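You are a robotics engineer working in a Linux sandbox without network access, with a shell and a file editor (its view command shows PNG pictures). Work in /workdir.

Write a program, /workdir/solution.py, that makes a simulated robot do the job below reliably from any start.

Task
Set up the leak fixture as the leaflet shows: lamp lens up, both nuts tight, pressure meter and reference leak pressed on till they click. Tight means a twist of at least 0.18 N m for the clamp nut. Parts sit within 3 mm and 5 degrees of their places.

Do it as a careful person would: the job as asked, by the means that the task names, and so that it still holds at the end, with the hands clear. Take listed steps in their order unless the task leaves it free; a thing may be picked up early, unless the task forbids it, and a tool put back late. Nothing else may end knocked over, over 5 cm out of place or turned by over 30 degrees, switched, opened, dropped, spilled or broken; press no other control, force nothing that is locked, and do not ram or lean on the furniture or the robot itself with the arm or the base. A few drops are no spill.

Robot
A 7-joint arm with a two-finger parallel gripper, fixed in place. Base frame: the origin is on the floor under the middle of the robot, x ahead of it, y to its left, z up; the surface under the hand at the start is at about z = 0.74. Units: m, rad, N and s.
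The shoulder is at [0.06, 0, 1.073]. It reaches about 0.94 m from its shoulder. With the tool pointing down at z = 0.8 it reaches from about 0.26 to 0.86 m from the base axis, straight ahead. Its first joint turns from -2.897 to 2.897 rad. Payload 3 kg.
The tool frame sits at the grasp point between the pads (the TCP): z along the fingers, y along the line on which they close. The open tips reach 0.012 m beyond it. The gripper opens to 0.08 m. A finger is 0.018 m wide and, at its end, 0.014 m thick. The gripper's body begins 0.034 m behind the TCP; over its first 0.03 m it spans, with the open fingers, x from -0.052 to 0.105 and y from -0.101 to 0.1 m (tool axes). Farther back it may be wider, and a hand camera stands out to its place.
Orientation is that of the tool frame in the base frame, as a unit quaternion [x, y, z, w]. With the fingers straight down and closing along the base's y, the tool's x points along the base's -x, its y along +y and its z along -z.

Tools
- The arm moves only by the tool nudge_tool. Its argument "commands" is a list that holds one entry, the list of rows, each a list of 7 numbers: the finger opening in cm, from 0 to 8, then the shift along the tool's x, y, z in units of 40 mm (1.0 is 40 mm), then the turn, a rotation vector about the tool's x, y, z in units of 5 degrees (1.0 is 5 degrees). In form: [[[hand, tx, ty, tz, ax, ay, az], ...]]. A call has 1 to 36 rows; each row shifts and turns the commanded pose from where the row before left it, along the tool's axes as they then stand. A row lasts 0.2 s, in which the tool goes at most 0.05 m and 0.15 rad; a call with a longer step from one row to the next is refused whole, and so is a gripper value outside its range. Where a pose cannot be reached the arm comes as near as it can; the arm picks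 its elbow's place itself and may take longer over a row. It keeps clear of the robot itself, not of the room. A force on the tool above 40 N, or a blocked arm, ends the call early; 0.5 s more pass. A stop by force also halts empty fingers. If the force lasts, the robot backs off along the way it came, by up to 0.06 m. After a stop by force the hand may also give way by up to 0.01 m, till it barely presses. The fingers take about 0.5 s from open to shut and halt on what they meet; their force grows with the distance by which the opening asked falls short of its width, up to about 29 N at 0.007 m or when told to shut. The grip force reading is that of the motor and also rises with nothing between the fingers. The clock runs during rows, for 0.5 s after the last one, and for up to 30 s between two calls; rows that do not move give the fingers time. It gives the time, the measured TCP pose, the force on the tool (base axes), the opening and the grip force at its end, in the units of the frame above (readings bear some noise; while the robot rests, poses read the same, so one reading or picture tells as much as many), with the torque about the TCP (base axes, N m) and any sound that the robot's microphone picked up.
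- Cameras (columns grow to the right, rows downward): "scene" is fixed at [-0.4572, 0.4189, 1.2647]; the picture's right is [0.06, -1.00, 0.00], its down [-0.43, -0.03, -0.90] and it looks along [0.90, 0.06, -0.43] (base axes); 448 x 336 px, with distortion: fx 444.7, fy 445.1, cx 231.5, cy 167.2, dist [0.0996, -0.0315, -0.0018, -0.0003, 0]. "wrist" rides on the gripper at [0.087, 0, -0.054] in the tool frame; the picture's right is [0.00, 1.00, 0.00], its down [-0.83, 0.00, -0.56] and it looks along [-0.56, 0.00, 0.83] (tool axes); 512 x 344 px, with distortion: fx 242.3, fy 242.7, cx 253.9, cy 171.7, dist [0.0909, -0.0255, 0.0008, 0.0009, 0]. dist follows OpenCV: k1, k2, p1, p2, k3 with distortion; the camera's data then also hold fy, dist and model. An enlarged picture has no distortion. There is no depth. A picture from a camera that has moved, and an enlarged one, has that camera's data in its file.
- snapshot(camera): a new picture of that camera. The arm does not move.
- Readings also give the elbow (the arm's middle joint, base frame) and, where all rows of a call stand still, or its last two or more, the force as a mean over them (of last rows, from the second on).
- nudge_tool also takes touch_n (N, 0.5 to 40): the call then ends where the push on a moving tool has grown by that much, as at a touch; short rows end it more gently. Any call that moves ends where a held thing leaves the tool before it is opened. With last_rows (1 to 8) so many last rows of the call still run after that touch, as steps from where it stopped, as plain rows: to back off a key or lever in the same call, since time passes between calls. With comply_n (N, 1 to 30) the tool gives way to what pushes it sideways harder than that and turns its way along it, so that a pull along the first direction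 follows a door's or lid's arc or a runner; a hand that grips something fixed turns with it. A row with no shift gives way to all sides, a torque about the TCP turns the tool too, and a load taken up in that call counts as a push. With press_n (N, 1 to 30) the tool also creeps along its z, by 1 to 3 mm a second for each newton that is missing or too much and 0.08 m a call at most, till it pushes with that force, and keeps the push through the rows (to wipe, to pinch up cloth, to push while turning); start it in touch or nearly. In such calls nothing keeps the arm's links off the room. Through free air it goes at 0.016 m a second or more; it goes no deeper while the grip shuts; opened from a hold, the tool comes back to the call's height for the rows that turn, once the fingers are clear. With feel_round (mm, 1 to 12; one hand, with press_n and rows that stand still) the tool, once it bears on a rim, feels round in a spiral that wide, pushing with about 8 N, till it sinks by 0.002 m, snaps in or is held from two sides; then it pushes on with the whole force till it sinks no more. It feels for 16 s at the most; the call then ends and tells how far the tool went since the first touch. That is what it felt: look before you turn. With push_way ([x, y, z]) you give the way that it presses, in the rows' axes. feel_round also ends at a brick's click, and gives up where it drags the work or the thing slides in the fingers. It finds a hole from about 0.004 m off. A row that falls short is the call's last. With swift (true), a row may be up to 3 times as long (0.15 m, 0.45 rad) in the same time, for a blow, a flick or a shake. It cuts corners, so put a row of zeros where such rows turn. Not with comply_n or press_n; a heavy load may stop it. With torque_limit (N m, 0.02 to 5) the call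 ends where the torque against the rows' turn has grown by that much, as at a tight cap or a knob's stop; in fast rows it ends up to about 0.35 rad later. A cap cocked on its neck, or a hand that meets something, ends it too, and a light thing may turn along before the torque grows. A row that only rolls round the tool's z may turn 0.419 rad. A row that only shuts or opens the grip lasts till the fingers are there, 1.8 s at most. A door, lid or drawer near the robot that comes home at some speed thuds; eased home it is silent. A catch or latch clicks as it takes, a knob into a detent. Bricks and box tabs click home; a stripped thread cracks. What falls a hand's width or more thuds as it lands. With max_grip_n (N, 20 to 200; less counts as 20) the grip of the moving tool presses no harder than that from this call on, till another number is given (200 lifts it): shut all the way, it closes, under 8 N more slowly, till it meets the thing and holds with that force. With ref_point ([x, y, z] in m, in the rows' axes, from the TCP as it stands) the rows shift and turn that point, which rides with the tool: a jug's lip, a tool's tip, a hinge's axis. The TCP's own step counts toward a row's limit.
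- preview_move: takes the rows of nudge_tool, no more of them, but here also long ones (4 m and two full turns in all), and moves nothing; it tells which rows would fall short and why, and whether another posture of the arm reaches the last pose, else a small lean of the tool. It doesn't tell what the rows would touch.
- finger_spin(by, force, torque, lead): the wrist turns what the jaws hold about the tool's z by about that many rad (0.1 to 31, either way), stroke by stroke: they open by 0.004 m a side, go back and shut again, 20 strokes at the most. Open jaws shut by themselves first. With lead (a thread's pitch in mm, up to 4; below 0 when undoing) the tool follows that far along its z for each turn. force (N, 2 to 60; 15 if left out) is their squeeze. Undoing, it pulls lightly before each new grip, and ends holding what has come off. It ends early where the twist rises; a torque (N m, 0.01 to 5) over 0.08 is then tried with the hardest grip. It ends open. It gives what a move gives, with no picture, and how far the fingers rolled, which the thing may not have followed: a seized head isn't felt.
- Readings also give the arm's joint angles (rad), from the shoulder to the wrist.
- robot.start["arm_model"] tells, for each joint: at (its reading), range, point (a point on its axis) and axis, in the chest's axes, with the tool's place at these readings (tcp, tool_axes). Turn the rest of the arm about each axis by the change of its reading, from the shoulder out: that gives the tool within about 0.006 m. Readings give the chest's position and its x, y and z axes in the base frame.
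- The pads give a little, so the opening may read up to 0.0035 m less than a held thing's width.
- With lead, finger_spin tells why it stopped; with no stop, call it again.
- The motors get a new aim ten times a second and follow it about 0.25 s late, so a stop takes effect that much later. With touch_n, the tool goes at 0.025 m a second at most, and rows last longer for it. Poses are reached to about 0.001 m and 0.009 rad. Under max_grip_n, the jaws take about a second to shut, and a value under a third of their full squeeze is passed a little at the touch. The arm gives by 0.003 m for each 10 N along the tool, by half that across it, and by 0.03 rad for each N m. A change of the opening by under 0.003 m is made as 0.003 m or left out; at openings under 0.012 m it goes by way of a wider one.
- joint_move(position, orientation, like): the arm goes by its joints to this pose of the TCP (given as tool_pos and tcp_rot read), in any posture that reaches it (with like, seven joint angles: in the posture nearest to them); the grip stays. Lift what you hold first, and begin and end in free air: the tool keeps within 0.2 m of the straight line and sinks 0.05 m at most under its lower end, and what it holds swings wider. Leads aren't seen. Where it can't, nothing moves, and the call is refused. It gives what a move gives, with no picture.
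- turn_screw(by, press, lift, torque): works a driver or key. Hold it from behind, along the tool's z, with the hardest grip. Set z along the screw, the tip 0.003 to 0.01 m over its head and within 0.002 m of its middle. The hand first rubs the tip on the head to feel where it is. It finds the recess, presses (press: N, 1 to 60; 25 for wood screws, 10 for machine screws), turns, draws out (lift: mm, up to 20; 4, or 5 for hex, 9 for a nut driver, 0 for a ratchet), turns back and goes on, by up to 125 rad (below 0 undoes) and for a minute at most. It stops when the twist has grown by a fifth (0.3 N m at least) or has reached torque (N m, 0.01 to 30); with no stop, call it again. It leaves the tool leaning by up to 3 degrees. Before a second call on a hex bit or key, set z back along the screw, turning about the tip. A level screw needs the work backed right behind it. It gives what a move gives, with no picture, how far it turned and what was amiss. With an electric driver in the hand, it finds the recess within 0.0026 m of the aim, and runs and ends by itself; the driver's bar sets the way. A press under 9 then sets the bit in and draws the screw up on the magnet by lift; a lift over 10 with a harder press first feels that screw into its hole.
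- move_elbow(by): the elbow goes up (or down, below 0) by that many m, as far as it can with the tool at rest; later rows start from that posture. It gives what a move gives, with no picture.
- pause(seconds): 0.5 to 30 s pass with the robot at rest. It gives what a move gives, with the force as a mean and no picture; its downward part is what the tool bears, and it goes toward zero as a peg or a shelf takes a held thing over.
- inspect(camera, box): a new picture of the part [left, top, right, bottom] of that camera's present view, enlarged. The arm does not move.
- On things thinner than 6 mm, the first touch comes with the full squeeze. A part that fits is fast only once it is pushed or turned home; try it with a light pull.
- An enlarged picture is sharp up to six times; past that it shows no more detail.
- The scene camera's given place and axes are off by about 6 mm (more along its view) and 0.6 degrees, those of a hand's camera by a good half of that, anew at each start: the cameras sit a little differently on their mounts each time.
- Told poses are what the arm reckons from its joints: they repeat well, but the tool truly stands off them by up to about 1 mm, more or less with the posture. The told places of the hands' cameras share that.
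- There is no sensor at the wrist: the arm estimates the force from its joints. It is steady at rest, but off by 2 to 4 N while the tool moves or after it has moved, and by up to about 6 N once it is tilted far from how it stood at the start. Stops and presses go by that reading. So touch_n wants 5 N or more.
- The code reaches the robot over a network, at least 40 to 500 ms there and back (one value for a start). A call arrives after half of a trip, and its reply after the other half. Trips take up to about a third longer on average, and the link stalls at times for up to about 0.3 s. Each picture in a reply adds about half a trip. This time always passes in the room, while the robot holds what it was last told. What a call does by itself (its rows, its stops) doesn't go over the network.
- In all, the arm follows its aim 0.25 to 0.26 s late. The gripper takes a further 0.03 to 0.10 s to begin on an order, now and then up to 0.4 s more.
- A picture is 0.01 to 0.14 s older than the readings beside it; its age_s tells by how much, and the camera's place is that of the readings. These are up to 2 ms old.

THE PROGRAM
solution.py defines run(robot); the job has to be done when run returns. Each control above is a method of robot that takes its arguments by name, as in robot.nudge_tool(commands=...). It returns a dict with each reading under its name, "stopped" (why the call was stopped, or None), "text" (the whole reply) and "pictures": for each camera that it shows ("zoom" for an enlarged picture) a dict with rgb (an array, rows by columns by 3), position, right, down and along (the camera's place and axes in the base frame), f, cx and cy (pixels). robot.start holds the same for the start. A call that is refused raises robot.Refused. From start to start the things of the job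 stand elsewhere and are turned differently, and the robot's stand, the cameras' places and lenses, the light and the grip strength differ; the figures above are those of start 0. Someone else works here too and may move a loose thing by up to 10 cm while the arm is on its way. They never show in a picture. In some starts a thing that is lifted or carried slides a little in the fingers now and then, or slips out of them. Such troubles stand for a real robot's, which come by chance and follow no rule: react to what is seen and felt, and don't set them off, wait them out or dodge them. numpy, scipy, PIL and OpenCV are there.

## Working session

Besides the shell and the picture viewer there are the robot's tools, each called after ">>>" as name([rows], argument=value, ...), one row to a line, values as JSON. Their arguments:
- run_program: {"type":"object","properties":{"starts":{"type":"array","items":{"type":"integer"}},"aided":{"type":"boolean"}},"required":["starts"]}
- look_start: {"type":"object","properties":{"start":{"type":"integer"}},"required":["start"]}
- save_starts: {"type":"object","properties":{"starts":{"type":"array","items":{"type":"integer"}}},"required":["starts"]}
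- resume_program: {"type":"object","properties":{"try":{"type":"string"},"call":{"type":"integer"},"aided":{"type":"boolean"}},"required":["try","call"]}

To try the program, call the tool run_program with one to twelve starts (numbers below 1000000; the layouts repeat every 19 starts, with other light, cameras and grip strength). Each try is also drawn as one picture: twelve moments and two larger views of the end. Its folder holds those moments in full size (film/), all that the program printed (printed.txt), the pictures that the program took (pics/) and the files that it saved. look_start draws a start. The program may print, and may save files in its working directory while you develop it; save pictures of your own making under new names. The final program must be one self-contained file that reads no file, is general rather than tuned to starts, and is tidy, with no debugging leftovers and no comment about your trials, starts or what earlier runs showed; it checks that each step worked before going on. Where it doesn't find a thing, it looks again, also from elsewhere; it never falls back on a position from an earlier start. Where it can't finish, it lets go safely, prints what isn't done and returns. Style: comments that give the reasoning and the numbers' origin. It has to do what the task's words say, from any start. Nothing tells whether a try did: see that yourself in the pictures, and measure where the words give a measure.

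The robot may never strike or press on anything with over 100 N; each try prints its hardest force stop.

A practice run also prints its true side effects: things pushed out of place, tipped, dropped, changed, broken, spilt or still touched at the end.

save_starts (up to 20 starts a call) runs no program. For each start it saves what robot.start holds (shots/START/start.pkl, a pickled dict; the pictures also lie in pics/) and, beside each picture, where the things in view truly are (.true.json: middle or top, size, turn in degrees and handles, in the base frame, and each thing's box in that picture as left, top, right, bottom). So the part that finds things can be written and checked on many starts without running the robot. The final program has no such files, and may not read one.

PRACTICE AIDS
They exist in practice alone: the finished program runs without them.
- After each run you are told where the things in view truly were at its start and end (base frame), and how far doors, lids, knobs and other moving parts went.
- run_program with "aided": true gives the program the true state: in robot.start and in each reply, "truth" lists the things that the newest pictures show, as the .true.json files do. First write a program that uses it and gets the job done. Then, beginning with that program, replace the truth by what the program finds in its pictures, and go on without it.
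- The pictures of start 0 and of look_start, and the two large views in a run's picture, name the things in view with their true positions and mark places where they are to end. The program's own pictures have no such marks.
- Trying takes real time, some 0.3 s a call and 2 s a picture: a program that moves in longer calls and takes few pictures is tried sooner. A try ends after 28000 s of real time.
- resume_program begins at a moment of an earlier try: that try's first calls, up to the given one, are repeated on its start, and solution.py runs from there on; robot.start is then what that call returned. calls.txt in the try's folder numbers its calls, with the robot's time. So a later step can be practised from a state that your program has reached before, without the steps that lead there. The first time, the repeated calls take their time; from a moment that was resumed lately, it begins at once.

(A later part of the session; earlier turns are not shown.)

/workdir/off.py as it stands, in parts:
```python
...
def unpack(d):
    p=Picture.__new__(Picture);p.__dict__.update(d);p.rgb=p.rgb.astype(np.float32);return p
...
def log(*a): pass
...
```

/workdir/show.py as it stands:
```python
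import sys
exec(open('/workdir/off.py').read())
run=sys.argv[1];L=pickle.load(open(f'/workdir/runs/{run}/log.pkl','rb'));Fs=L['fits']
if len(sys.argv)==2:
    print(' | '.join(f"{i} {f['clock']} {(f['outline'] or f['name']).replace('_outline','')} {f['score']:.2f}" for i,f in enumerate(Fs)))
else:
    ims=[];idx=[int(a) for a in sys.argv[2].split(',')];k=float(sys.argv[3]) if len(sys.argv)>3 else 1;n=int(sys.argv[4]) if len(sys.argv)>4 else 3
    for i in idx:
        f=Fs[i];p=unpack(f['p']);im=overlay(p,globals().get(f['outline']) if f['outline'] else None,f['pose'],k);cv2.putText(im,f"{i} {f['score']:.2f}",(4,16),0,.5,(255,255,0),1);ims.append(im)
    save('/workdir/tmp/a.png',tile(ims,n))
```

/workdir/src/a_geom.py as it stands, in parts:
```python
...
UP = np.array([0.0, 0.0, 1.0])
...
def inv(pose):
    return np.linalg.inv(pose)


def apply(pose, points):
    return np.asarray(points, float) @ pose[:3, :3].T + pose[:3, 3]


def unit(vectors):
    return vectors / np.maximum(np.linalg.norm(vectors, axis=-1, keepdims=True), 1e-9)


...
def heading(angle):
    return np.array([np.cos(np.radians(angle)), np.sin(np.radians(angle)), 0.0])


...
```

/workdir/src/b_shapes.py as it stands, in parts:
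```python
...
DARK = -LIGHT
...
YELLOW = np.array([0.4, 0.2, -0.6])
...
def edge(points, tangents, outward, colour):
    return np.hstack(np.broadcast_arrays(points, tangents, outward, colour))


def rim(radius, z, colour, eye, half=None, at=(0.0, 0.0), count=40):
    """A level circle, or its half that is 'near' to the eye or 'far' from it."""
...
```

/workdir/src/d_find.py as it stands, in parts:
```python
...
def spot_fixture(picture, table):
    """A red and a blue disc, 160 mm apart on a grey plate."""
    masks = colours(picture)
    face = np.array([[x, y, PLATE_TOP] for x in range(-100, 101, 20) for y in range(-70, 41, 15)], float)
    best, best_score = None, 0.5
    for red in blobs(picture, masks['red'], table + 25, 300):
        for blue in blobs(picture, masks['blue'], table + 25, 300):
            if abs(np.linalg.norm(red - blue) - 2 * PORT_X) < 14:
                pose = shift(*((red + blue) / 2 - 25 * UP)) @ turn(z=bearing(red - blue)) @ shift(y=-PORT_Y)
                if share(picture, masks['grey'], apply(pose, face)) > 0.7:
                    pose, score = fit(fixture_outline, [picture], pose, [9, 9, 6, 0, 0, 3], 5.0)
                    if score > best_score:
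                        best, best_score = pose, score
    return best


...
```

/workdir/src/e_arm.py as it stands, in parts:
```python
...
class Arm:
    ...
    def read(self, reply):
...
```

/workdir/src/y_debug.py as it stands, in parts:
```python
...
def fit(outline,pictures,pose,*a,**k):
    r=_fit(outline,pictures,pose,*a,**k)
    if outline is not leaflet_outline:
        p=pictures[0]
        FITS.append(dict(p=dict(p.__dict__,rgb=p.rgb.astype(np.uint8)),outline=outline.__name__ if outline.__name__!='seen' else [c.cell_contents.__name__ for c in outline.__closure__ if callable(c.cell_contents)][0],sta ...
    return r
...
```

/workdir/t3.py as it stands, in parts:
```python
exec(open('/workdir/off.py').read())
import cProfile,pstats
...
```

```bash
cd /workdir; ls -l --time-style=full-iso runs/031_start3/cp_* runs/031_start3/*.txt runs/031_start3/film.png runs/031_start0/cp_* runs/031_start0/*.txt runs/031_start0/film.png | awk '{print $7,$9}' | sort | cut -c1-8,19-; grep CHECK runs/031_start3/log.txt | tr '\n' ';'; head -32 runs/031_start3/printed.txt; grep -n -B3 -A3 stop runs/031_start0/log.txt | cut -c1-250 | head -20; nproc
```

```text
00:00:00 runs/031_start0/calls.txt
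00:00:00 runs/031_start0/film.png
00:00:00 runs/031_start3/calls.txt
00:00:00 runs/031_start3/film.png
04:48:48 runs/031_start0/cp_0.pkl
04:49:09 runs/031_start3/cp_0.pkl
04:49:36 runs/031_start0/cp_1.pkl
04:50:08 runs/031_start3/cp_1.pkl
04:50:45 runs/031_start0/log.txt
04:50:45 runs/031_start0/printed.txt
04:52:22 runs/031_start3/cp_2.pkl
04:53:14 runs/031_start3/cp_3.pkl
04:54:46 runs/031_start3/cp_4.pkl
04:55:54 runs/031_start3/cp_5.pkl
04:57:01 runs/031_start3/cp_5s.pkl
05:02:30 runs/031_start3/cp_6.pkl
05:03:46 runs/031_start3/cp_6s.pkl
05:10:45 runs/031_start3/cp_7.pkl
05:12:04 runs/031_start3/cp_8.pkl
05:13:38 runs/031_start3/log.txt
05:13:40 runs/031_start3/printed.txt
  35.8 CHECKPOINT 0 32;  76.8 CHECKPOINT 1 55; 163.6 CHECKPOINT 2 110; 195.7 CHECKPOINT 3 132; 241.4 CHECKPOINT 4 157; 278.9 CHECKPOINT 5 179; 316.2 CHECKPOINT 5s 202; 550.8 CHECKPOINT 6 231; 592.9 CHECKPOINT 6s 253; 849.6 CHECKPOINT 7 292; 894.7 CHECKPOINT 8 316;   3.5 fixture [-0.8  -0.18 -0.65  0.    0.    0.02] 0.84
  35.8 plan nest True (0, 140) 0 2 r 673
  45.3 gauge nest [ 0.  -2.9 -0.3  0.   0.   0.1] 0.95
  56.1 closed 49.3 38.9 [ 0.7 -0.6  0.7]
  64.1 fixture [ 1.59  1.45  0.83 -0.07 -0.14  0.02] 0.96
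  71.2 in [ 0.  -0.7  0.3  0.   0.4 -0. ] [-3.6 -0.5 11.9]
  76.8 PLACED nest [-0.2 -0.7  0.4  0.   0.2  0.1] 0.92
  76.8 plan seal ring True (1, 0, 0, 12.0) 0.0 7 r 550
  84.2 gauge seal ring [ 2.7  1.3 -1.5  0.   0.   0. ] 1.0
  99.8 closed 4.1 20.2 [ 0.6 -0.7  0.4]
 108.2 fixture [-0.7  -0.86  0.17 -0.04  0.27  0.04] 0.94
 123.2 PLACED seal ring [-0.9 -1.1  8.8 10.1 -2.1  0.2] 0.85
seal ring: it does not sit right; trying again
 126.2 plan seal ring True (1, 0, 12, 0) 0.0 41 r 679
 133.2 gauge seal ring [ 0.1  0.4 -1.7  0.4  2.8 -0.2] 0.86
 146.1 closed 4.2 20.2 [0.4 1.8 0.4]
 150.2 fixture [-0.2  -0.06  0.17 -0.01  0.02 -0.05] 0.95
 163.6 PLACED seal ring [-0.6 -0.3  0.2  0.1 -0.1 -0. ] 0.98
 163.6 plan lamp True (0, 0) 0 5 r 778
 166.9 gauge lamp [2.5 0.8 0.2 0.  0.  0. ] 1.0
 175.2 closed 41.2 38.7 [ 0.2 -0.6  1.5]
 180.8 fixture [ 0.2  -0.12 -0.11 -0.   -0.04  0.01] 0.9
 190.2 in [ 1.6  0.5  1.9 -0.2 -0.7  0. ] [-1.2 -1.6 10.4]
 195.7 PLACED lamp [-1.4  0.6  0.6  0.  -0.2 -0. ] 1.0
 195.7 plan bell True (0, 0) 0 6 r 752
bell: the arm was stopped on its way; trying again
 204.9 plan bell True (0, 0) 0 6 r 752
 207.8 gauge bell [3.5 0.8 0.2 0.  0.  0. ] 0.99
 216.8 closed 57.3 38.4 [ 0.4 -0.3  0.9]
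 226.4 fixture [-0.14 -0.05 -0.03 -0.01  0.02  0.  ] 0.9
 235.6 in [-0.9  0.2  2.1  0.  -2.3  0.1] [-2.9 -4.  13.2]
 241.4 PLACED bell [ 1.3  0.2  0.9 -0.1 -0.7  0. ] 0.91
41-  42.0 line_up [-0.14  0.26 -0.28]
42-  42.0 free [0.8 2.1 0. ]
43-  42.0 #48 nudge_tool {'press_n': 12, 'push_way': [-0.0005903951467412552, -0.002999243195525069, 0.9999953279759988], 'comply_n': 5} 12 -> 45.0 0.0495 29.1 [-2.3, 1.2, 11.2] [-0.42, -0.03, 0.02] 
44:  45.0 stop [-0.6 -0.1 19.3 -0.2 -0.2  0. ] [-2.3  1.2 11.2]
45-  45.0 hold [-0.46 -0.22 40.52] [ 0.05 -0.06 -0.13  0.21  0.28  0.04] 0.77 49.5
46-  45.0 #50 nudge_tool {} 1 -> 45.9 0.0495 28.7 [1.0, 2.2, 3.1] [-0.39, -0.05, 0.08] 
47-  45.9 #51 nudge_tool {} 1 -> 47.3 0.0595 0.1 [-0.6, 2.4, -0.2] [-0.35, -0.04, 0.07] 
--
49-  48.9 CHECKPOINT 1 53
50-  48.9 travel [113 143 139  98  92  88]
51-  48.9 #54 nudge_tool {} 16 -> 54.9 0.013 0.0 [1.1, 2.1, 1.9] [-0.35, 0.13, -0.06] 
52:  54.9 stop [ 1.4  1.3  3.7  0.1  0.2 -0. ] [1.1 2.1 1.9]
53-  54.9 #55 nudge_tool {} 6 -> 56.7 0.013 0.1 [0.3, 3.0, 0.8] [-0.38, 0.29, -0.07] 
54-  56.7 travel [131  96]
55-  56.7 #56 nudge_tool {} 2 -> 59.5 0.013 0.0 [0.4, 2.2, 1.3] [-0.25, 0.2, -0.02] 
2
```

View /workdir/runs/031_start3/film.png

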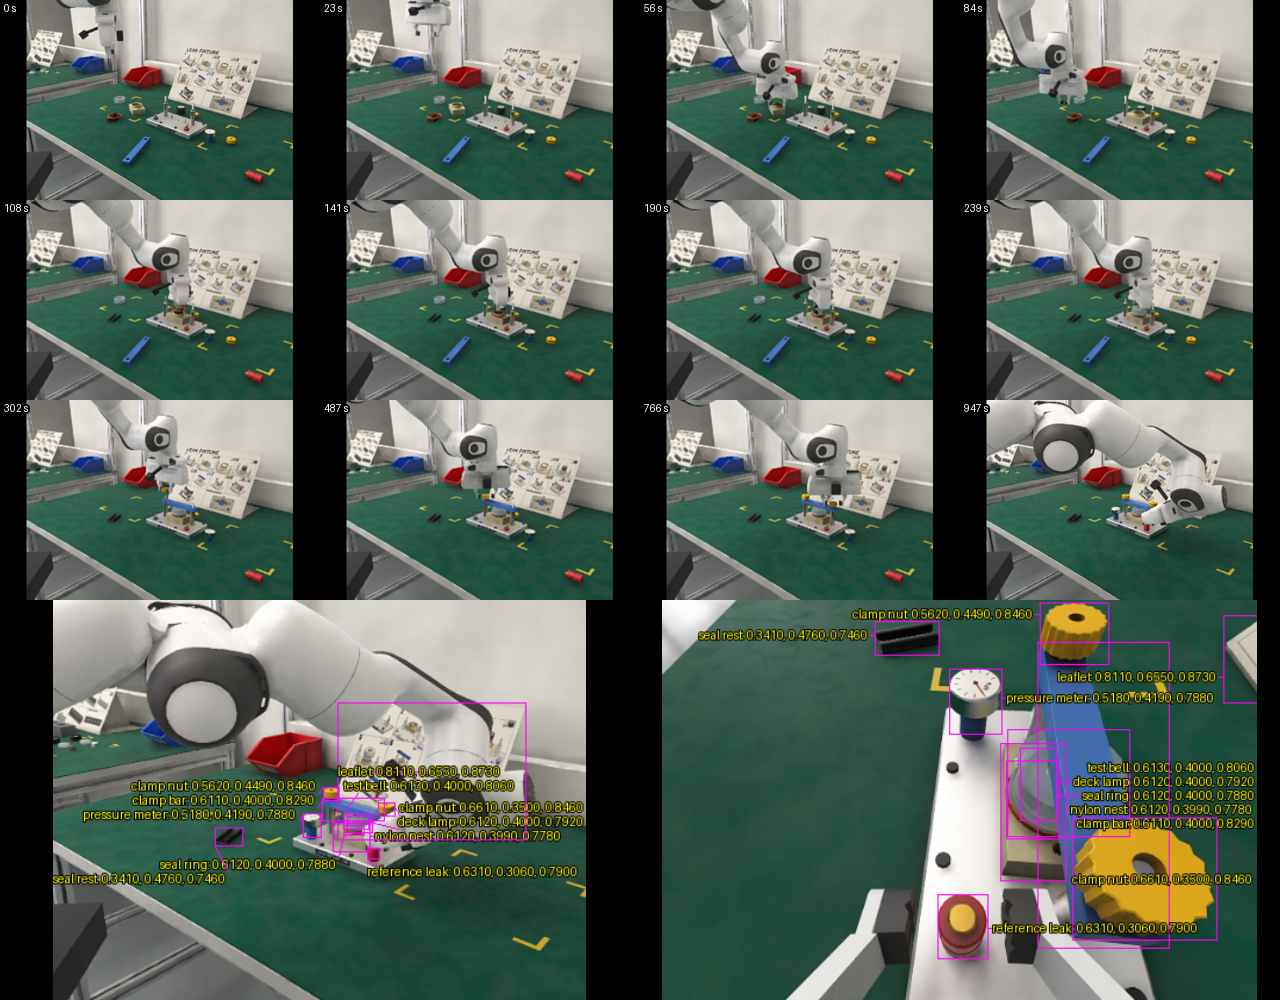

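```bash
cd /workdir; grep -E "close|hold|CHECK|stop |brass|rest|identify" runs/031_start3/log.txt | grep -v '#' | cut -c1-150; grep -E "rest|identify" runs/031_start0/log.txt | cut -c1-150
```

```text
   8.8 identify [('nest', 0.98)] [432.5 560.5 740.1   0.    0.  104.9]
   8.8 identify [('seal ring', 0.97), ('seal ring', 0.41)] [338.5 474.5 740.5   0.    0.    0. ]
   8.8 rest [340.  473.  740.5   0.    0.   76. ]
   8.8 identify [('lamp', 0.27), ('bell', 0.0), ('pressure meter', 0.74)] [706.5 250.4 739.3   0.    0.    0. ]
   8.8 identify [('lamp', 0.96), ('bell', 0.0), ('pressure meter', 0.23)] [635.9 523.3 739.    0.    0.    0. ]
   8.8 identify [('lamp', 0.22), ('bell', 0.9), ('pressure meter', 0.17)] [338.7 698.6 739.4   0.    0.    0. ]
   8.8 identify [('bar', 0.42)] [462.7 225.6 739.2   0.    0.   67.2]
   8.8 identify [('nut', 1.0)] [778.1 227.9 738.4   0.    0.   12.6]
   8.8 identify [('nut', 1.0)] [692.9 470.1 738.6   0.    0.   11.8]
   8.8 identify [('lamp', 0.1), ('bell', 0.34), ('pressure meter', 0.09)] [426.7 578.7 738.7   0.    0.    0. ]
   8.8 identify [('lamp', 0.19), ('bell', 0.34), ('pressure meter', 0.0)] [430.8 577.9 738.7   0.    0.    0. ]
   8.8 identify [('lamp', 0.21), ('bell', 0.21), ('pressure meter', 0.13)] [340.7 693.8 737.6   0.    0.    0. ]
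   8.8 brass [0.69 0.  ]
   8.8 identify [('reference leak', 0.91)] [776.5  19.1 738.9   0.    0.  136.5]
  30.3 identify [('lamp', 0.0), ('bell', 0.0), ('pressure meter', 0.0)] [620.8 499.1 738.6   0.    0.    0. ]
  35.8 identify [('lamp', 0.0), ('bell', 0.0), ('pressure meter', 0.0)] [503.5 -45.8 738.4   0.    0.    0. ]
  35.8 identify [('lamp', 0.0), ('bell', 0.0), ('pressure meter', 0.87)] [705.4 251.2 739.6   0.    0.    0. ]
  35.8 identify [('bar', 1.0)] [447.1 190.  740.    0.    0.   66.9]
  35.8 identify [('nut', 0.43)] [776.9 228.6 738.9   0.    0.   11.9]
  35.8 brass [0.49 0.  ]
  35.8 identify [('reference leak', 0.92)] [774.3  20.8 740.5   0.    0.  136.3]
  35.8 CHECKPOINT 0 32
  45.3 identify [('lamp', 0.13), ('bell', 0.32), ('pressure meter', 0.17)] [439.7 543.8 738.8   0.    0.    0. ]
  45.3 identify [('lamp', 0.14), ('bell', 0.0), ('pressure meter', 0.12)] [409.8 579.8 737.8   0.    0.    0. ]
  45.3 identify [('lamp', 0.1), ('bell', 0.16), ('pressure meter', 0.19)] [340.  671.  738.5   0.    0.    0. ]
  53.5 close [-0.24 -0.01  0.06  0.    0.   -0.14] [ 0.54 -0.4  -0.46 -0.09  0.04  0.07] 0.74
  57.6 hold [-0.44 -0.1  40.88] [ 0.04 -0.45 -0.14 -0.04  0.56  0.36] 0.77 49.3
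  64.1 hold [-0.61  0.01 41.25] [-0.04  0.06  0.37 -0.15 -0.24  2.91] 0.79 49.0
  71.2 stop [-0.6  0.3 19.3 -0.  -0.3  0. ] [-3.6 -0.5 11.9]
  71.2 hold [-0.23  0.04 41.23] [ 0.04  0.04 -0.02  0.03  0.59  0.06] 0.78 49.0
  76.8 CHECKPOINT 1 55
  84.2 identify [('lamp', 0.0), ('bell', 0.37), ('pressure meter', 0.0)] [344.8 688.8 739.2   0.    0.    0. ]
  84.2 identify [('lamp', 0.0), ('bell', 0.0), ('pressure meter', 0.15)] [327.8 615.6 738.6   0.    0.    0. ]
  84.2 rest [341.2 475.8 739.    0.    0.   68. ]
  91.3 stop [ 0.5  0.9  3.3  0.2  0.3 -0. ] [ 1.2 -0.4 -0.5]
 101.4 hold [ -1.25 -27.05   9.24] [-1.42  0.22  0.07  1.37  0.54 -0.  ] 0.96 4.1
 108.2 hold [ -1.24 -27.12   9.38] [ 0.01 -0.08  0.1  -0.08  0.04  0.  ] 0.88 4.1
 133.2 identify [('lamp', 0.22), ('bell', 0.0), ('pressure meter', 0.74)] [709.3 249.7 738.4   0.    0.    0. ]
 133.2 identify [('lamp', 0.0), ('bell', 0.0), ('pressure meter', 0.0)] [750.8 236.7 738.5   0.    0.    0. ]
 147.6 hold [ -0.45 -25.78  20.61] [-0.48 -1.56 -1.5   0.95  0.43  0.  ] 0.88 4.2
 150.2 hold [ -0.41 -25.94  19.93] [ 0.03  0.11 -0.11  1.27  0.04 -0.  ] 0.91 4.1
 163.6 CHECKPOINT 2 110
 172.6 close [-0.5  -0.04  0.34  0.    0.   -0.  ] [ 0.6  -0.9   0.29 -0.1  -0.04 -0.1 ] 0.9
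 176.8 hold [-1.66 -0.13 33.43] [-0.47 -0.9   0.38  0.07 -0.24  0.  ] 0.89 41.2
 180.8 hold [-1.77 -0.14 33.47] [-0.09  0.02  0.04  0.07 -0.04  0.  ] 0.95 41.0
 190.2 stop [-1.1 -0.6 23.   0.4 -0.3 -0.1] [-1.2 -1.6 10.4]
 190.2 hold [-2.54 -0.1  33.77] [-0.58  0.01  0.31 -0.07 -0.43  0.  ] 0.93 41.0
 195.7 CHECKPOINT 3 132
 202.7 stop [-0.7 -0.9  3.5 -0.1  0.6  0.4] [ 0.3  0.6 -0.1]
 207.8 identify [('lamp', 0.0), ('bell', 0.0), ('pressure meter', 0.0)] [194.1 873.7 738.4   0.    0.    0. ]
 214.3 close [-0.16  0.11 -0.01  0.    0.    0.  ] [-0.04  0.14  0.1   0.04 -0.34 -0.09] 0.96
 218.4 hold [-0.54 -0.05 21.14] [-0.3  -0.04  0.24 -0.01 -1.09 -0.  ] 1.0 57.3
 226.4 hold [-0.52 -0.08 21.15] [ 0.01 -0.    0.    0.13  0.06 -0.  ] 0.95 57.3
 235.6 stop [-1.4  0.7 21.1 -0.  -0.4 -0. ] [-2.9 -4.  13.2]
 235.6 hold [ 2.19 -0.1  20.18] [ 3.13 -0.03 -0.94 -0.04 -1.85  0.  ] 0.76 57.3
 241.4 stop [ 1.8 -0.8  2.9 -0.1  0.5 -0.1] [ 0.3 -0.5 -1. ]
 241.4 CHECKPOINT 4 157
 245.6 identify [('lamp', 0.0), ('bell', 0.0), ('pressure meter', 0.0)] [332.4 407.6 738.4   0.    0.    0. ]
 245.6 identify [('bar', 1.0)] [448.7 190.1 739.    0.    0.   66.9]
 253.6 close [-0.28 -0.25 -0.12  0.    0.    0.03] [ 0.13 -0.4  -0.05  0.02 -0.1   0.05] 0.96
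 257.3 hold [-0.57 -0.07 14.49] [-0.15 -0.26 -0.44 -0.26 -0.35 -0.12] 1.0 23.7
 264.6 hold [-0.11  0.   14.66] [ 0.4  -0.06  0.16 -1.2   0.55 -0.13] 0.84 23.7
 272.7 stop [-1.2  1.6 32.2 -0.6  0.   0. ] [-2.9 -2.9 11.1]
 272.7 hold [-0.13  0.26 15.29] [-0.01  0.18  0.63 -0.63 -0.14  0.08] 0.71 23.7
 278.9 CHECKPOINT 5 179
 290.5 close [-0.71  0.22  0.07  0.    0.   -0.19] [ 2.42 -0.17  2.24  0.21  0.54  0.04] 1.0
 292.4 stop [2.6 0.4 2.2 0.1 0.5 0.1] [1.2 0.1 0.8]
 295.4 hold [-1.55  0.05 17.06] [-1.06  0.54  0.23 -0.19 -0.97  0.25] 1.0 31.2
 302.0 hold [-1.6   0.08 17.2 ] [-0.11  0.01  0.13 -0.1   0.4  -0.02] 0.98 31.2
 310.5 stop [-1.6 -0.1 12.3  0.1 -0.4  0.1] [ 1.3 -0.2  9.1]
 310.5 hold [-1.86  0.1  17.44] [-0.21  0.01  0.25 -0.04 -0.32  0.17] 0.98 31.2
 316.2 CHECKPOINT 5s 202
 550.8 CHECKPOINT 6 231
 563.4 close [-0.47 -0.27  0.06  0.    0.    0.46] [ 0.6  -0.54  0.18  0.22  0.12  0.22] 1.0
 567.0 hold [-2.11 -0.01 19.22] [-0.84 -0.34  0.35  0.11 -0.86 -0.41] 0.95 30.7
 578.4 hold [-2.06  0.05 19.23] [ 0.01  0.04  0.   -0.16  0.18  0.37] 0.96 30.7
 584.8 stop [-1.4  0.5  7.9  0.1 -0.5 -0.1] [4.9 3.4 3.4]
 587.4 hold [-2.41  0.08 19.36] [-0.27  0.06  0.15 -0.17 -0.33  1.82] 1.0 30.7
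 592.9 CHECKPOINT 6s 253
 849.6 CHECKPOINT 7 292
 860.4 close [-0.45  0.2  -0.59  0.    0.    0.  ] [-0.83  1.27  0.04 -0.09 -0.13 -0.39] 0.84
 864.5 hold [-5.59 -0.13 33.87] [ 0.9   0.95 -0.64 -0.22  0.61  0.  ] 0.95 37.0
 878.2 hold [-6.01 -0.04 34.07] [-0.34  0.05  0.21 -0.09 -0.17 -0.  ] 0.82 37.0
 886.9 stop [-3.6  0.2 13.3  0.1  0.4 -0.5] [-1.9 -4.1 12.3]
 886.9 hold [-3.17  0.09 32.98] [ 2.22  0.02 -1.22 -0.24  1.37 -0.  ] 0.8 37.0
 894.7 stop [-2.6  2.1  3.6  0.  -0.5 -0. ] [ 0.3 -0.8 -1. ]
 894.7 CHECKPOINT 8 316
 907.8 identify [('lamp', 0.0), ('bell', 0.0), ('pressure meter', 0.09)] [961.3   5.3 739.5   0.    0.    0. ]
 907.8 identify [('lamp', 0.11), ('bell', 0.0), ('pressure meter', 0.0)] [990.5   2.5 739.3   0.    0.    0. ]
 907.8 identify [('lamp', 0.0), ('bell', 0.0), ('pressure meter', 0.09)] [918.   35.  738.8   0.    0.    0. ]
 907.8 brass [0.81 0.  ]
 907.8 identify [('reference leak', 1.0)] [776.2  19.8 740.6   0.    0.  135.8]
 907.8 brass [0.85 0.  ]
 916.7 close [ 1.31 -0.    0.02 -0.01 -0.   -0.01] [ 1.22 -0.79 -0.06  0.09  0.32 -0.07] 0.92
 920.4 hold [-20.23  -0.4   16.84] [-1.05 -0.94  0.3   0.28 -0.93  0.64] 1.0 20.9
 927.8 hold [-21.32  -1.15  15.91] [-0.75 -0.29 -0.07  0.49 -2.4   1.1 ] 0.58 20.9
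 927.8 hold [-14.85  -0.75  28.09] [ 1.48 -0.06  5.24  0.42 18.67  0.61] 0.44 20.9
 938.4 stop [-13.3  -0.    6.6   0.    0.1  -0. ] [-3.2 -3.4 11.5]
 938.4 hold [-20.24  -0.41  16.82] [-0.01 -0.01 -0.03 -0.    0.01 -0.01] 0.35 20.9
 938.4 hold [-14.77  -0.62  27.88] [ 1.61 -0.05  5.09  0.25 18.46  0.35] 0.34 20.9
 946.3 stop [-5.2 -1.6  1.3  0.2 -0.2  0.5] [ 1.1 -2.9  1.6]
   5.8 identify [('seal ring', 1.0), ('seal ring', 0.56)] [230.6 747.  741.6   0.    0.    0. ]
   5.8 rest [227.6 747.  741.6   0.    0.   68. ]
   5.8 identify [('lamp', 0.0), ('bell', 0.0), ('pressure meter', 0.79)] [606.4 148.8 741.1   0.    0.    0. ]
   5.8 identify [('lamp', 0.79), ('bell', 0.0), ('pressure meter', 0.3)] [129.4 660.3 739.6   0.    0.    0. ]
   5.8 identify [('lamp', 0.15), ('bell', 0.97), ('pressure meter', 0.16)] [453.2 704.2 739.7   0.    0.    0. ]
   5.8 identify [('lamp', 0.0), ('bell', 0.0), ('pressure meter', 0.72)] [606.6 148.5 740.4   0.    0.    0. ]
   5.8 identify [('lamp', 0.17), ('bell', 0.0), ('pressure meter', 0.18)] [288.6 565.4 739.8   0.    0.    0. ]
   5.8 identify [('lamp', 0.2), ('bell', 0.0), ('pressure meter', 0.27)] [333.9 608.3 740.1   0.    0.    0. ]
   5.8 identify [('bar', 1.0)] [803.9 281.2 738.4   0.    0.   76.9]
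   5.8 identify [('nut', 1.0)] [694.9 522.1 739.2   0.    0.    8.8]
   5.8 identify [('nut', 1.0)] [642.1 577.8 739.5   0.    0.   12.1]
   5.8 identify [('lamp', 0.21), ('bell', 0.3), ('pressure meter', 0.17)] [292.5 588.3 740.4   0.    0.    0. ]
   5.8 identify [('lamp', 0.09), ('bell', 0.0), ('pressure meter', 0.19)] [334.  608.4 739.9   0.    0.    0. ]
   5.8 identify [('reference leak', 0.86)] [592.4 334.8 740.7   0.    0.   59.6]
  12.5 identify [('nest', 1.0)] [301.2 602.3 739.8   0.    0.   61.4]
  12.5 identify [('lamp', 0.15), ('bell', 0.0), ('pressure meter', 0.25)] [270.7 578.8 739.4   0.    0.    0. ]
  19.1 identify [('lamp', 0.0), ('bell', 0.0), ('pressure meter', 0.0)] [ 620.2 -148.3  739.8    0.     0.     0. ]
  19.1 identify [('lamp', 0.0), ('bell', 0.0), ('pressure meter', 0.0)] [ 619.9 -148.5  739.8    0.     0.     0. ]
  19.1 identify [('lamp', 0.0), ('bell', 0.0), ('pressure meter', 0.0)] [ 619.8 -147.3  739.8    0.     0.     0. ]
  26.2 identify [('lamp', 0.15), ('bell', 0.0), ('pressure meter', 0.2)] [302.5 564.4 739.4   0.    0.    0. ]
  26.2 identify [('lamp', 0.14), ('bell', 0.0), ('pressure meter', 0.22)] [326.8 610.2 739.3   0.    0.    0. ]
  26.2 identify [('lamp', 0.0), ('bell', 0.19), ('pressure meter', 0.11)] [443.3 684.5 739.2   0.    0.    0. ]
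  59.5 identify [('lamp', 0.0), ('bell', 0.0), ('pressure meter', 0.0)] [ 88.9 960.  739.8   0.    0.    0. ]
  59.5 rest [235. 747. 740.   0.   0.  56.]
  65.8 rest [230.5 749.  739.4   0.    0.   76. ]
  70.6 rest [235.1 746.9 740.    0.    0.   56. ]
  76.8 rest [230.8 749.1 739.3   0.    0.   76. ]
  81.7 identify [('lamp', 0.0), ('bell', 0.0), ('pressure meter', 0.0)] [ 93.9 958.  739.8   0.    0.    0. ]
  81.7 rest [235.1 747.2 739.8   0.    0.   56. ]
  88.0 rest [230.6 749.  739.8   0.    0.   76. ]
  93.0 rest [235.1 747.  739.9   0.    0.   56. ]
```

```bash
cd /workdir; python3 show.py 031_start3 | tr '|' '\n' | grep -E "nut|ring|leak" | tr '\n' '|'; echo;  python3 show.py 031_start0 | tr '|' '\n' | grep -E "ring" | tr '\n' '|'
```

```text
 3 8.8 ring 0.97 | 4 8.8 ring 0.41 | 15 8.8 nut 1.00 | 16 8.8 nut 1.00 | 26 8.8 leak 0.91 | 37 35.8 nut 0.43 | 38 35.8 leak 0.92 | 62 84.2 ring 1.00 | 63 84.2 ring 0.19 | 64 101.4 ring 0.96 | 65 108.2 ring 0.88 | 67 123.2 ring 0.26 | 68 123.2 ring 0.85 | 75 133.2 ring 0.86 | 76 147.6 ring 0.88 | 77 150.2 ring 0.91 | 79 163.6 ring 0.98 | 80 163.6 ring 0.77 | 112 284.6 nut 1.00 | 113 290.5 nut 1.00 | 114 295.4 nut 1.00 | 115 302.0 nut 0.98 | 117 310.5 nut 0.98 | 118 316.2 nut 1.00 | 119 316.2 nut 1.00 | 121 389.9 nut 1.00 | 122 487.2 nut 0.98 | 123 547.9 nut 1.00 | 124 557.5 nut 1.00 | 125 563.4 nut 1.00 | 126 567.0 nut 0.95 | 127 578.4 nut 0.96 | 129 587.4 nut 1.00 | 130 592.9 nut 1.00 | 131 592.9 nut 1.00 | 133 668.7 nut 1.00 | 134 765.6 nut 0.93 | 135 823.2 nut 1.00 | 137 846.8 nut 0.98 | 155 907.8 leak 1.00 | 156 907.8 leak 1.00 | 157 916.7 leak 0.92 | 158 920.4 leak 1.00 | 159 927.8 leak 0.58 | 160 927.8 leak 0.44 | 162 938.4 leak 0.35 | 163 938.4 leak 0.34 | 164 946.3 leak 0.74 | 165 946.3 leak 0.73|
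 2 5.8 ring 1.00 | 3 5.8 ring 0.56 | 65 59.5 ring 1.00 | 66 59.5 ring 0.19 | 67 65.8 ring 1.00 | 68 65.8 ring 0.23 | 69 70.6 ring 0.99 | 70 70.6 ring 0.22 | 71 76.8 ring 1.00 | 72 76.8 ring 0.24 | 76 81.7 ring 0.98 | 77 81.7 ring 0.20 | 78 88.0 ring 1.00 | 79 88.0 ring 0.22 | 80 93.0 ring 0.99 | 81 93.0 ring 0.19|
```

```bash
cd /workdir; python3 show.py 031_start3 62,68,114,117,119,159 1 3; cp tmp/a.png tmp/b.png; python3 show.py 031_start0 2,65,67 1 3; python3 -c "
import cv2,numpy as np
a=cv2.imread('/workdir/tmp/a.png');b=cv2.imread('/workdir/tmp/b.png');a=(255*(a/255.)**.6).astype('uint8');cv2.imwrite('/workdir/tmp/a.png',np.vstack([b,a[:,:b.shape[1]]]))"
```

```text
(no output)
```

View /workdir/tmp/a.png

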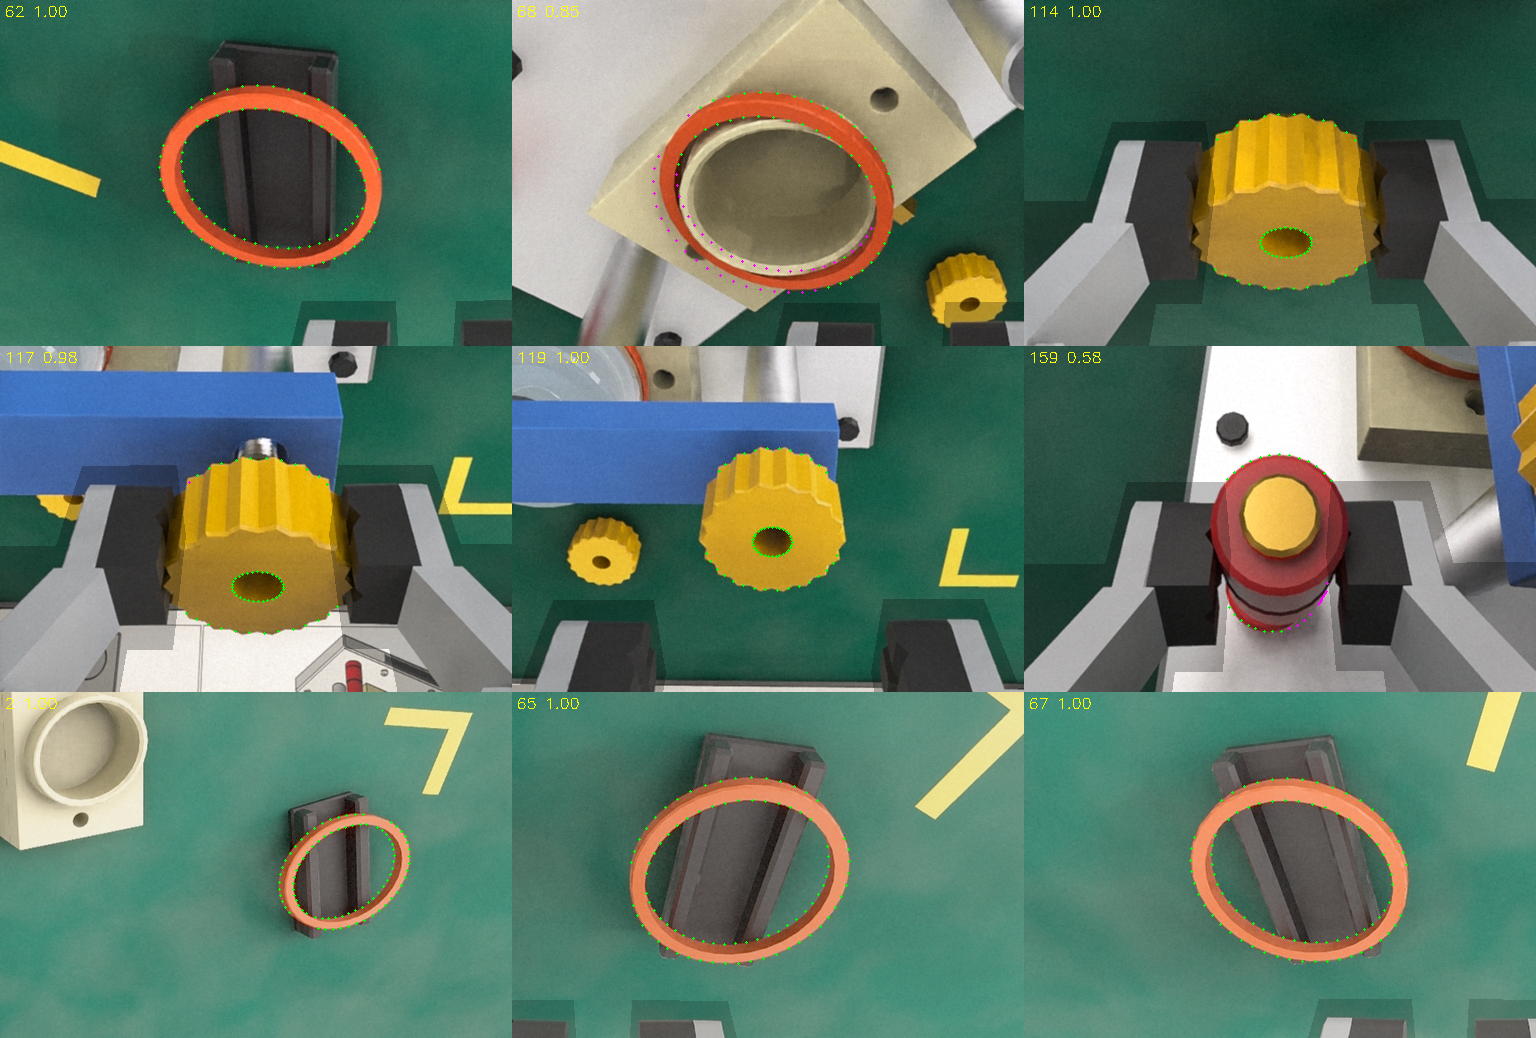

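```bash
cd /workdir; cat > m5.py <<'E'
exec(open('/workdir/off.py').read())
from scipy.optimize import least_squares
Fs=pickle.load(open('runs/031_start3/log.pkl','rb'))['fits']
def fixture_before(i):
    return [f['pose'] for f in Fs[:i] if f['outline']=='fixture_outline'][-1]
def mk(q):
    dr,zn,zf,zb,rb=q
    def o(eye):
        corners=[((15.9,14.6)[k%2]+dr)*heading(10*k) for k in range(37)]
        rows=[rim(rb,zb,DARK,eye,count=32)]
        for a,b in zip(corners,corners[1:]):
            m=(a+b)/2;f=unit(m)@unit((eye-m)*[1,1,0])
            if abs(f)>.35: rows.append(edge((m+UP*(zn if f>0 else zf))[None],unit(b-a),np.cross(unit(b-a),UP),YELLOW))
        return np.vstack(rows)
    return o
ON=[117,119,121,123,129,131,133,135,137];TB=[(112,113),(124,125)]
P={i:unpack(Fs[i]['p']) for i in ON+[j for t in TB for j in t]}
def res(q,show=False):
    o=mk(q);r=[]
    for i in ON:
        F=fixture_before(i);pose,s=fit(o,[P[i]],Fs[i]['pose'],[2,2,2,2,3,2],1.0)
        l=inv(F)@pose;stud=apply(F,[np.sign(l[0,3])*70,0,l[2,3]]);fac=unit(P[i].camera[:3,2]*[1,1,0])
        e=[(pose[:3,3]-stud)@fac,np.degrees((pose[:3,2]-F[:3,2])@fac)];r+=[e[0],e[1]*.4]
        if show: print(i,np.round(e,2),l[2,3].round(2),round(s,2))
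    for a,b in TB:
        pa,pb=[fit(o,[P[i]],Fs[i]['pose'],[2,2,2,2,3,2],1.0)[0] for i in (a,b)];fac=unit(P[a].camera[:3,2]*[1,1,0])
        e=[(pb-pa)[:3,3]@fac,(pb-pa)[2,3],np.degrees(pa[:3,2]@fac),np.degrees(pb[:3,2]@fac)];r+=[e[0],e[1],e[2]*.4,e[3]*.4]
        if show: print(a,b,np.round(e,2),pa[2,3].round(2))
    return np.r_[r,(np.array(q)-q0)/[.5,1,1,.5,.2]*.3]
q0=np.array([0,5.8,19.6,20,4.3]);res(q0,True)
q=q0.copy()
for it in range(3):
    r=res(q);J=np.stack([(res(q+.08*np.eye(5)[k])-res(q-.08*np.eye(5)[k]))/.16 for k in range(5)],1);q=q-np.linalg.lstsq(J,r,rcond=None)[0];print(q.round(2),np.linalg.norm(r))
res(q,True)
E
python3 m5.py
```

```text
117 [ 2.08 -0.67] 102.16 0.97
119 [ 1.12 -0.59] 103.05 1.0
121 [ 0.65 -0.89] 98.77 1.0
123 [ 1.8  -1.12] 94.67 1.0
129 [ 1.73 -0.67] 102.16 1.0
131 [ 0.79 -0.54] 102.53 1.0
133 [ 0.37 -0.92] 98.25 1.0
135 [ 2.06 -0.91] 94.64 1.0
137 [ 1.72 -0.71] 94.97 0.98
112 113 [ 1.51 -0.46 -0.3  -0.9 ] 739.28
124 125 [ 1.21 -0.4  -0.3  -0.94] 739.14
[ 0.23  6.49 19.49 19.85  4.23] 5.056589242676269
[ 0.25  6.45 19.36 19.75  4.22] 1.637461954796405
[ 0.24  6.41 19.35 19.72  4.23] 1.6157852784117976
117 [0.38 0.  ] 103.24 0.98
119 [0.46 0.22] 103.66 1.0
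121 [-0.85 -0.17] 99.78 1.0
123 [ 0.14 -0.4 ] 95.7 1.0
129 [ 0.06 -0.01] 103.24 0.98
131 [0.12 0.28] 103.14 1.0
133 [-0.93 -0.29] 99.14 1.0
135 [ 0.4  -0.19] 95.7 0.98
137 [ 0.01 -0.  ] 96.06 0.97
112 113 [ 0.34  0.11  0.53 -0.22] 739.74
124 125 [ 0.06  0.24  0.53 -0.26] 739.49
```

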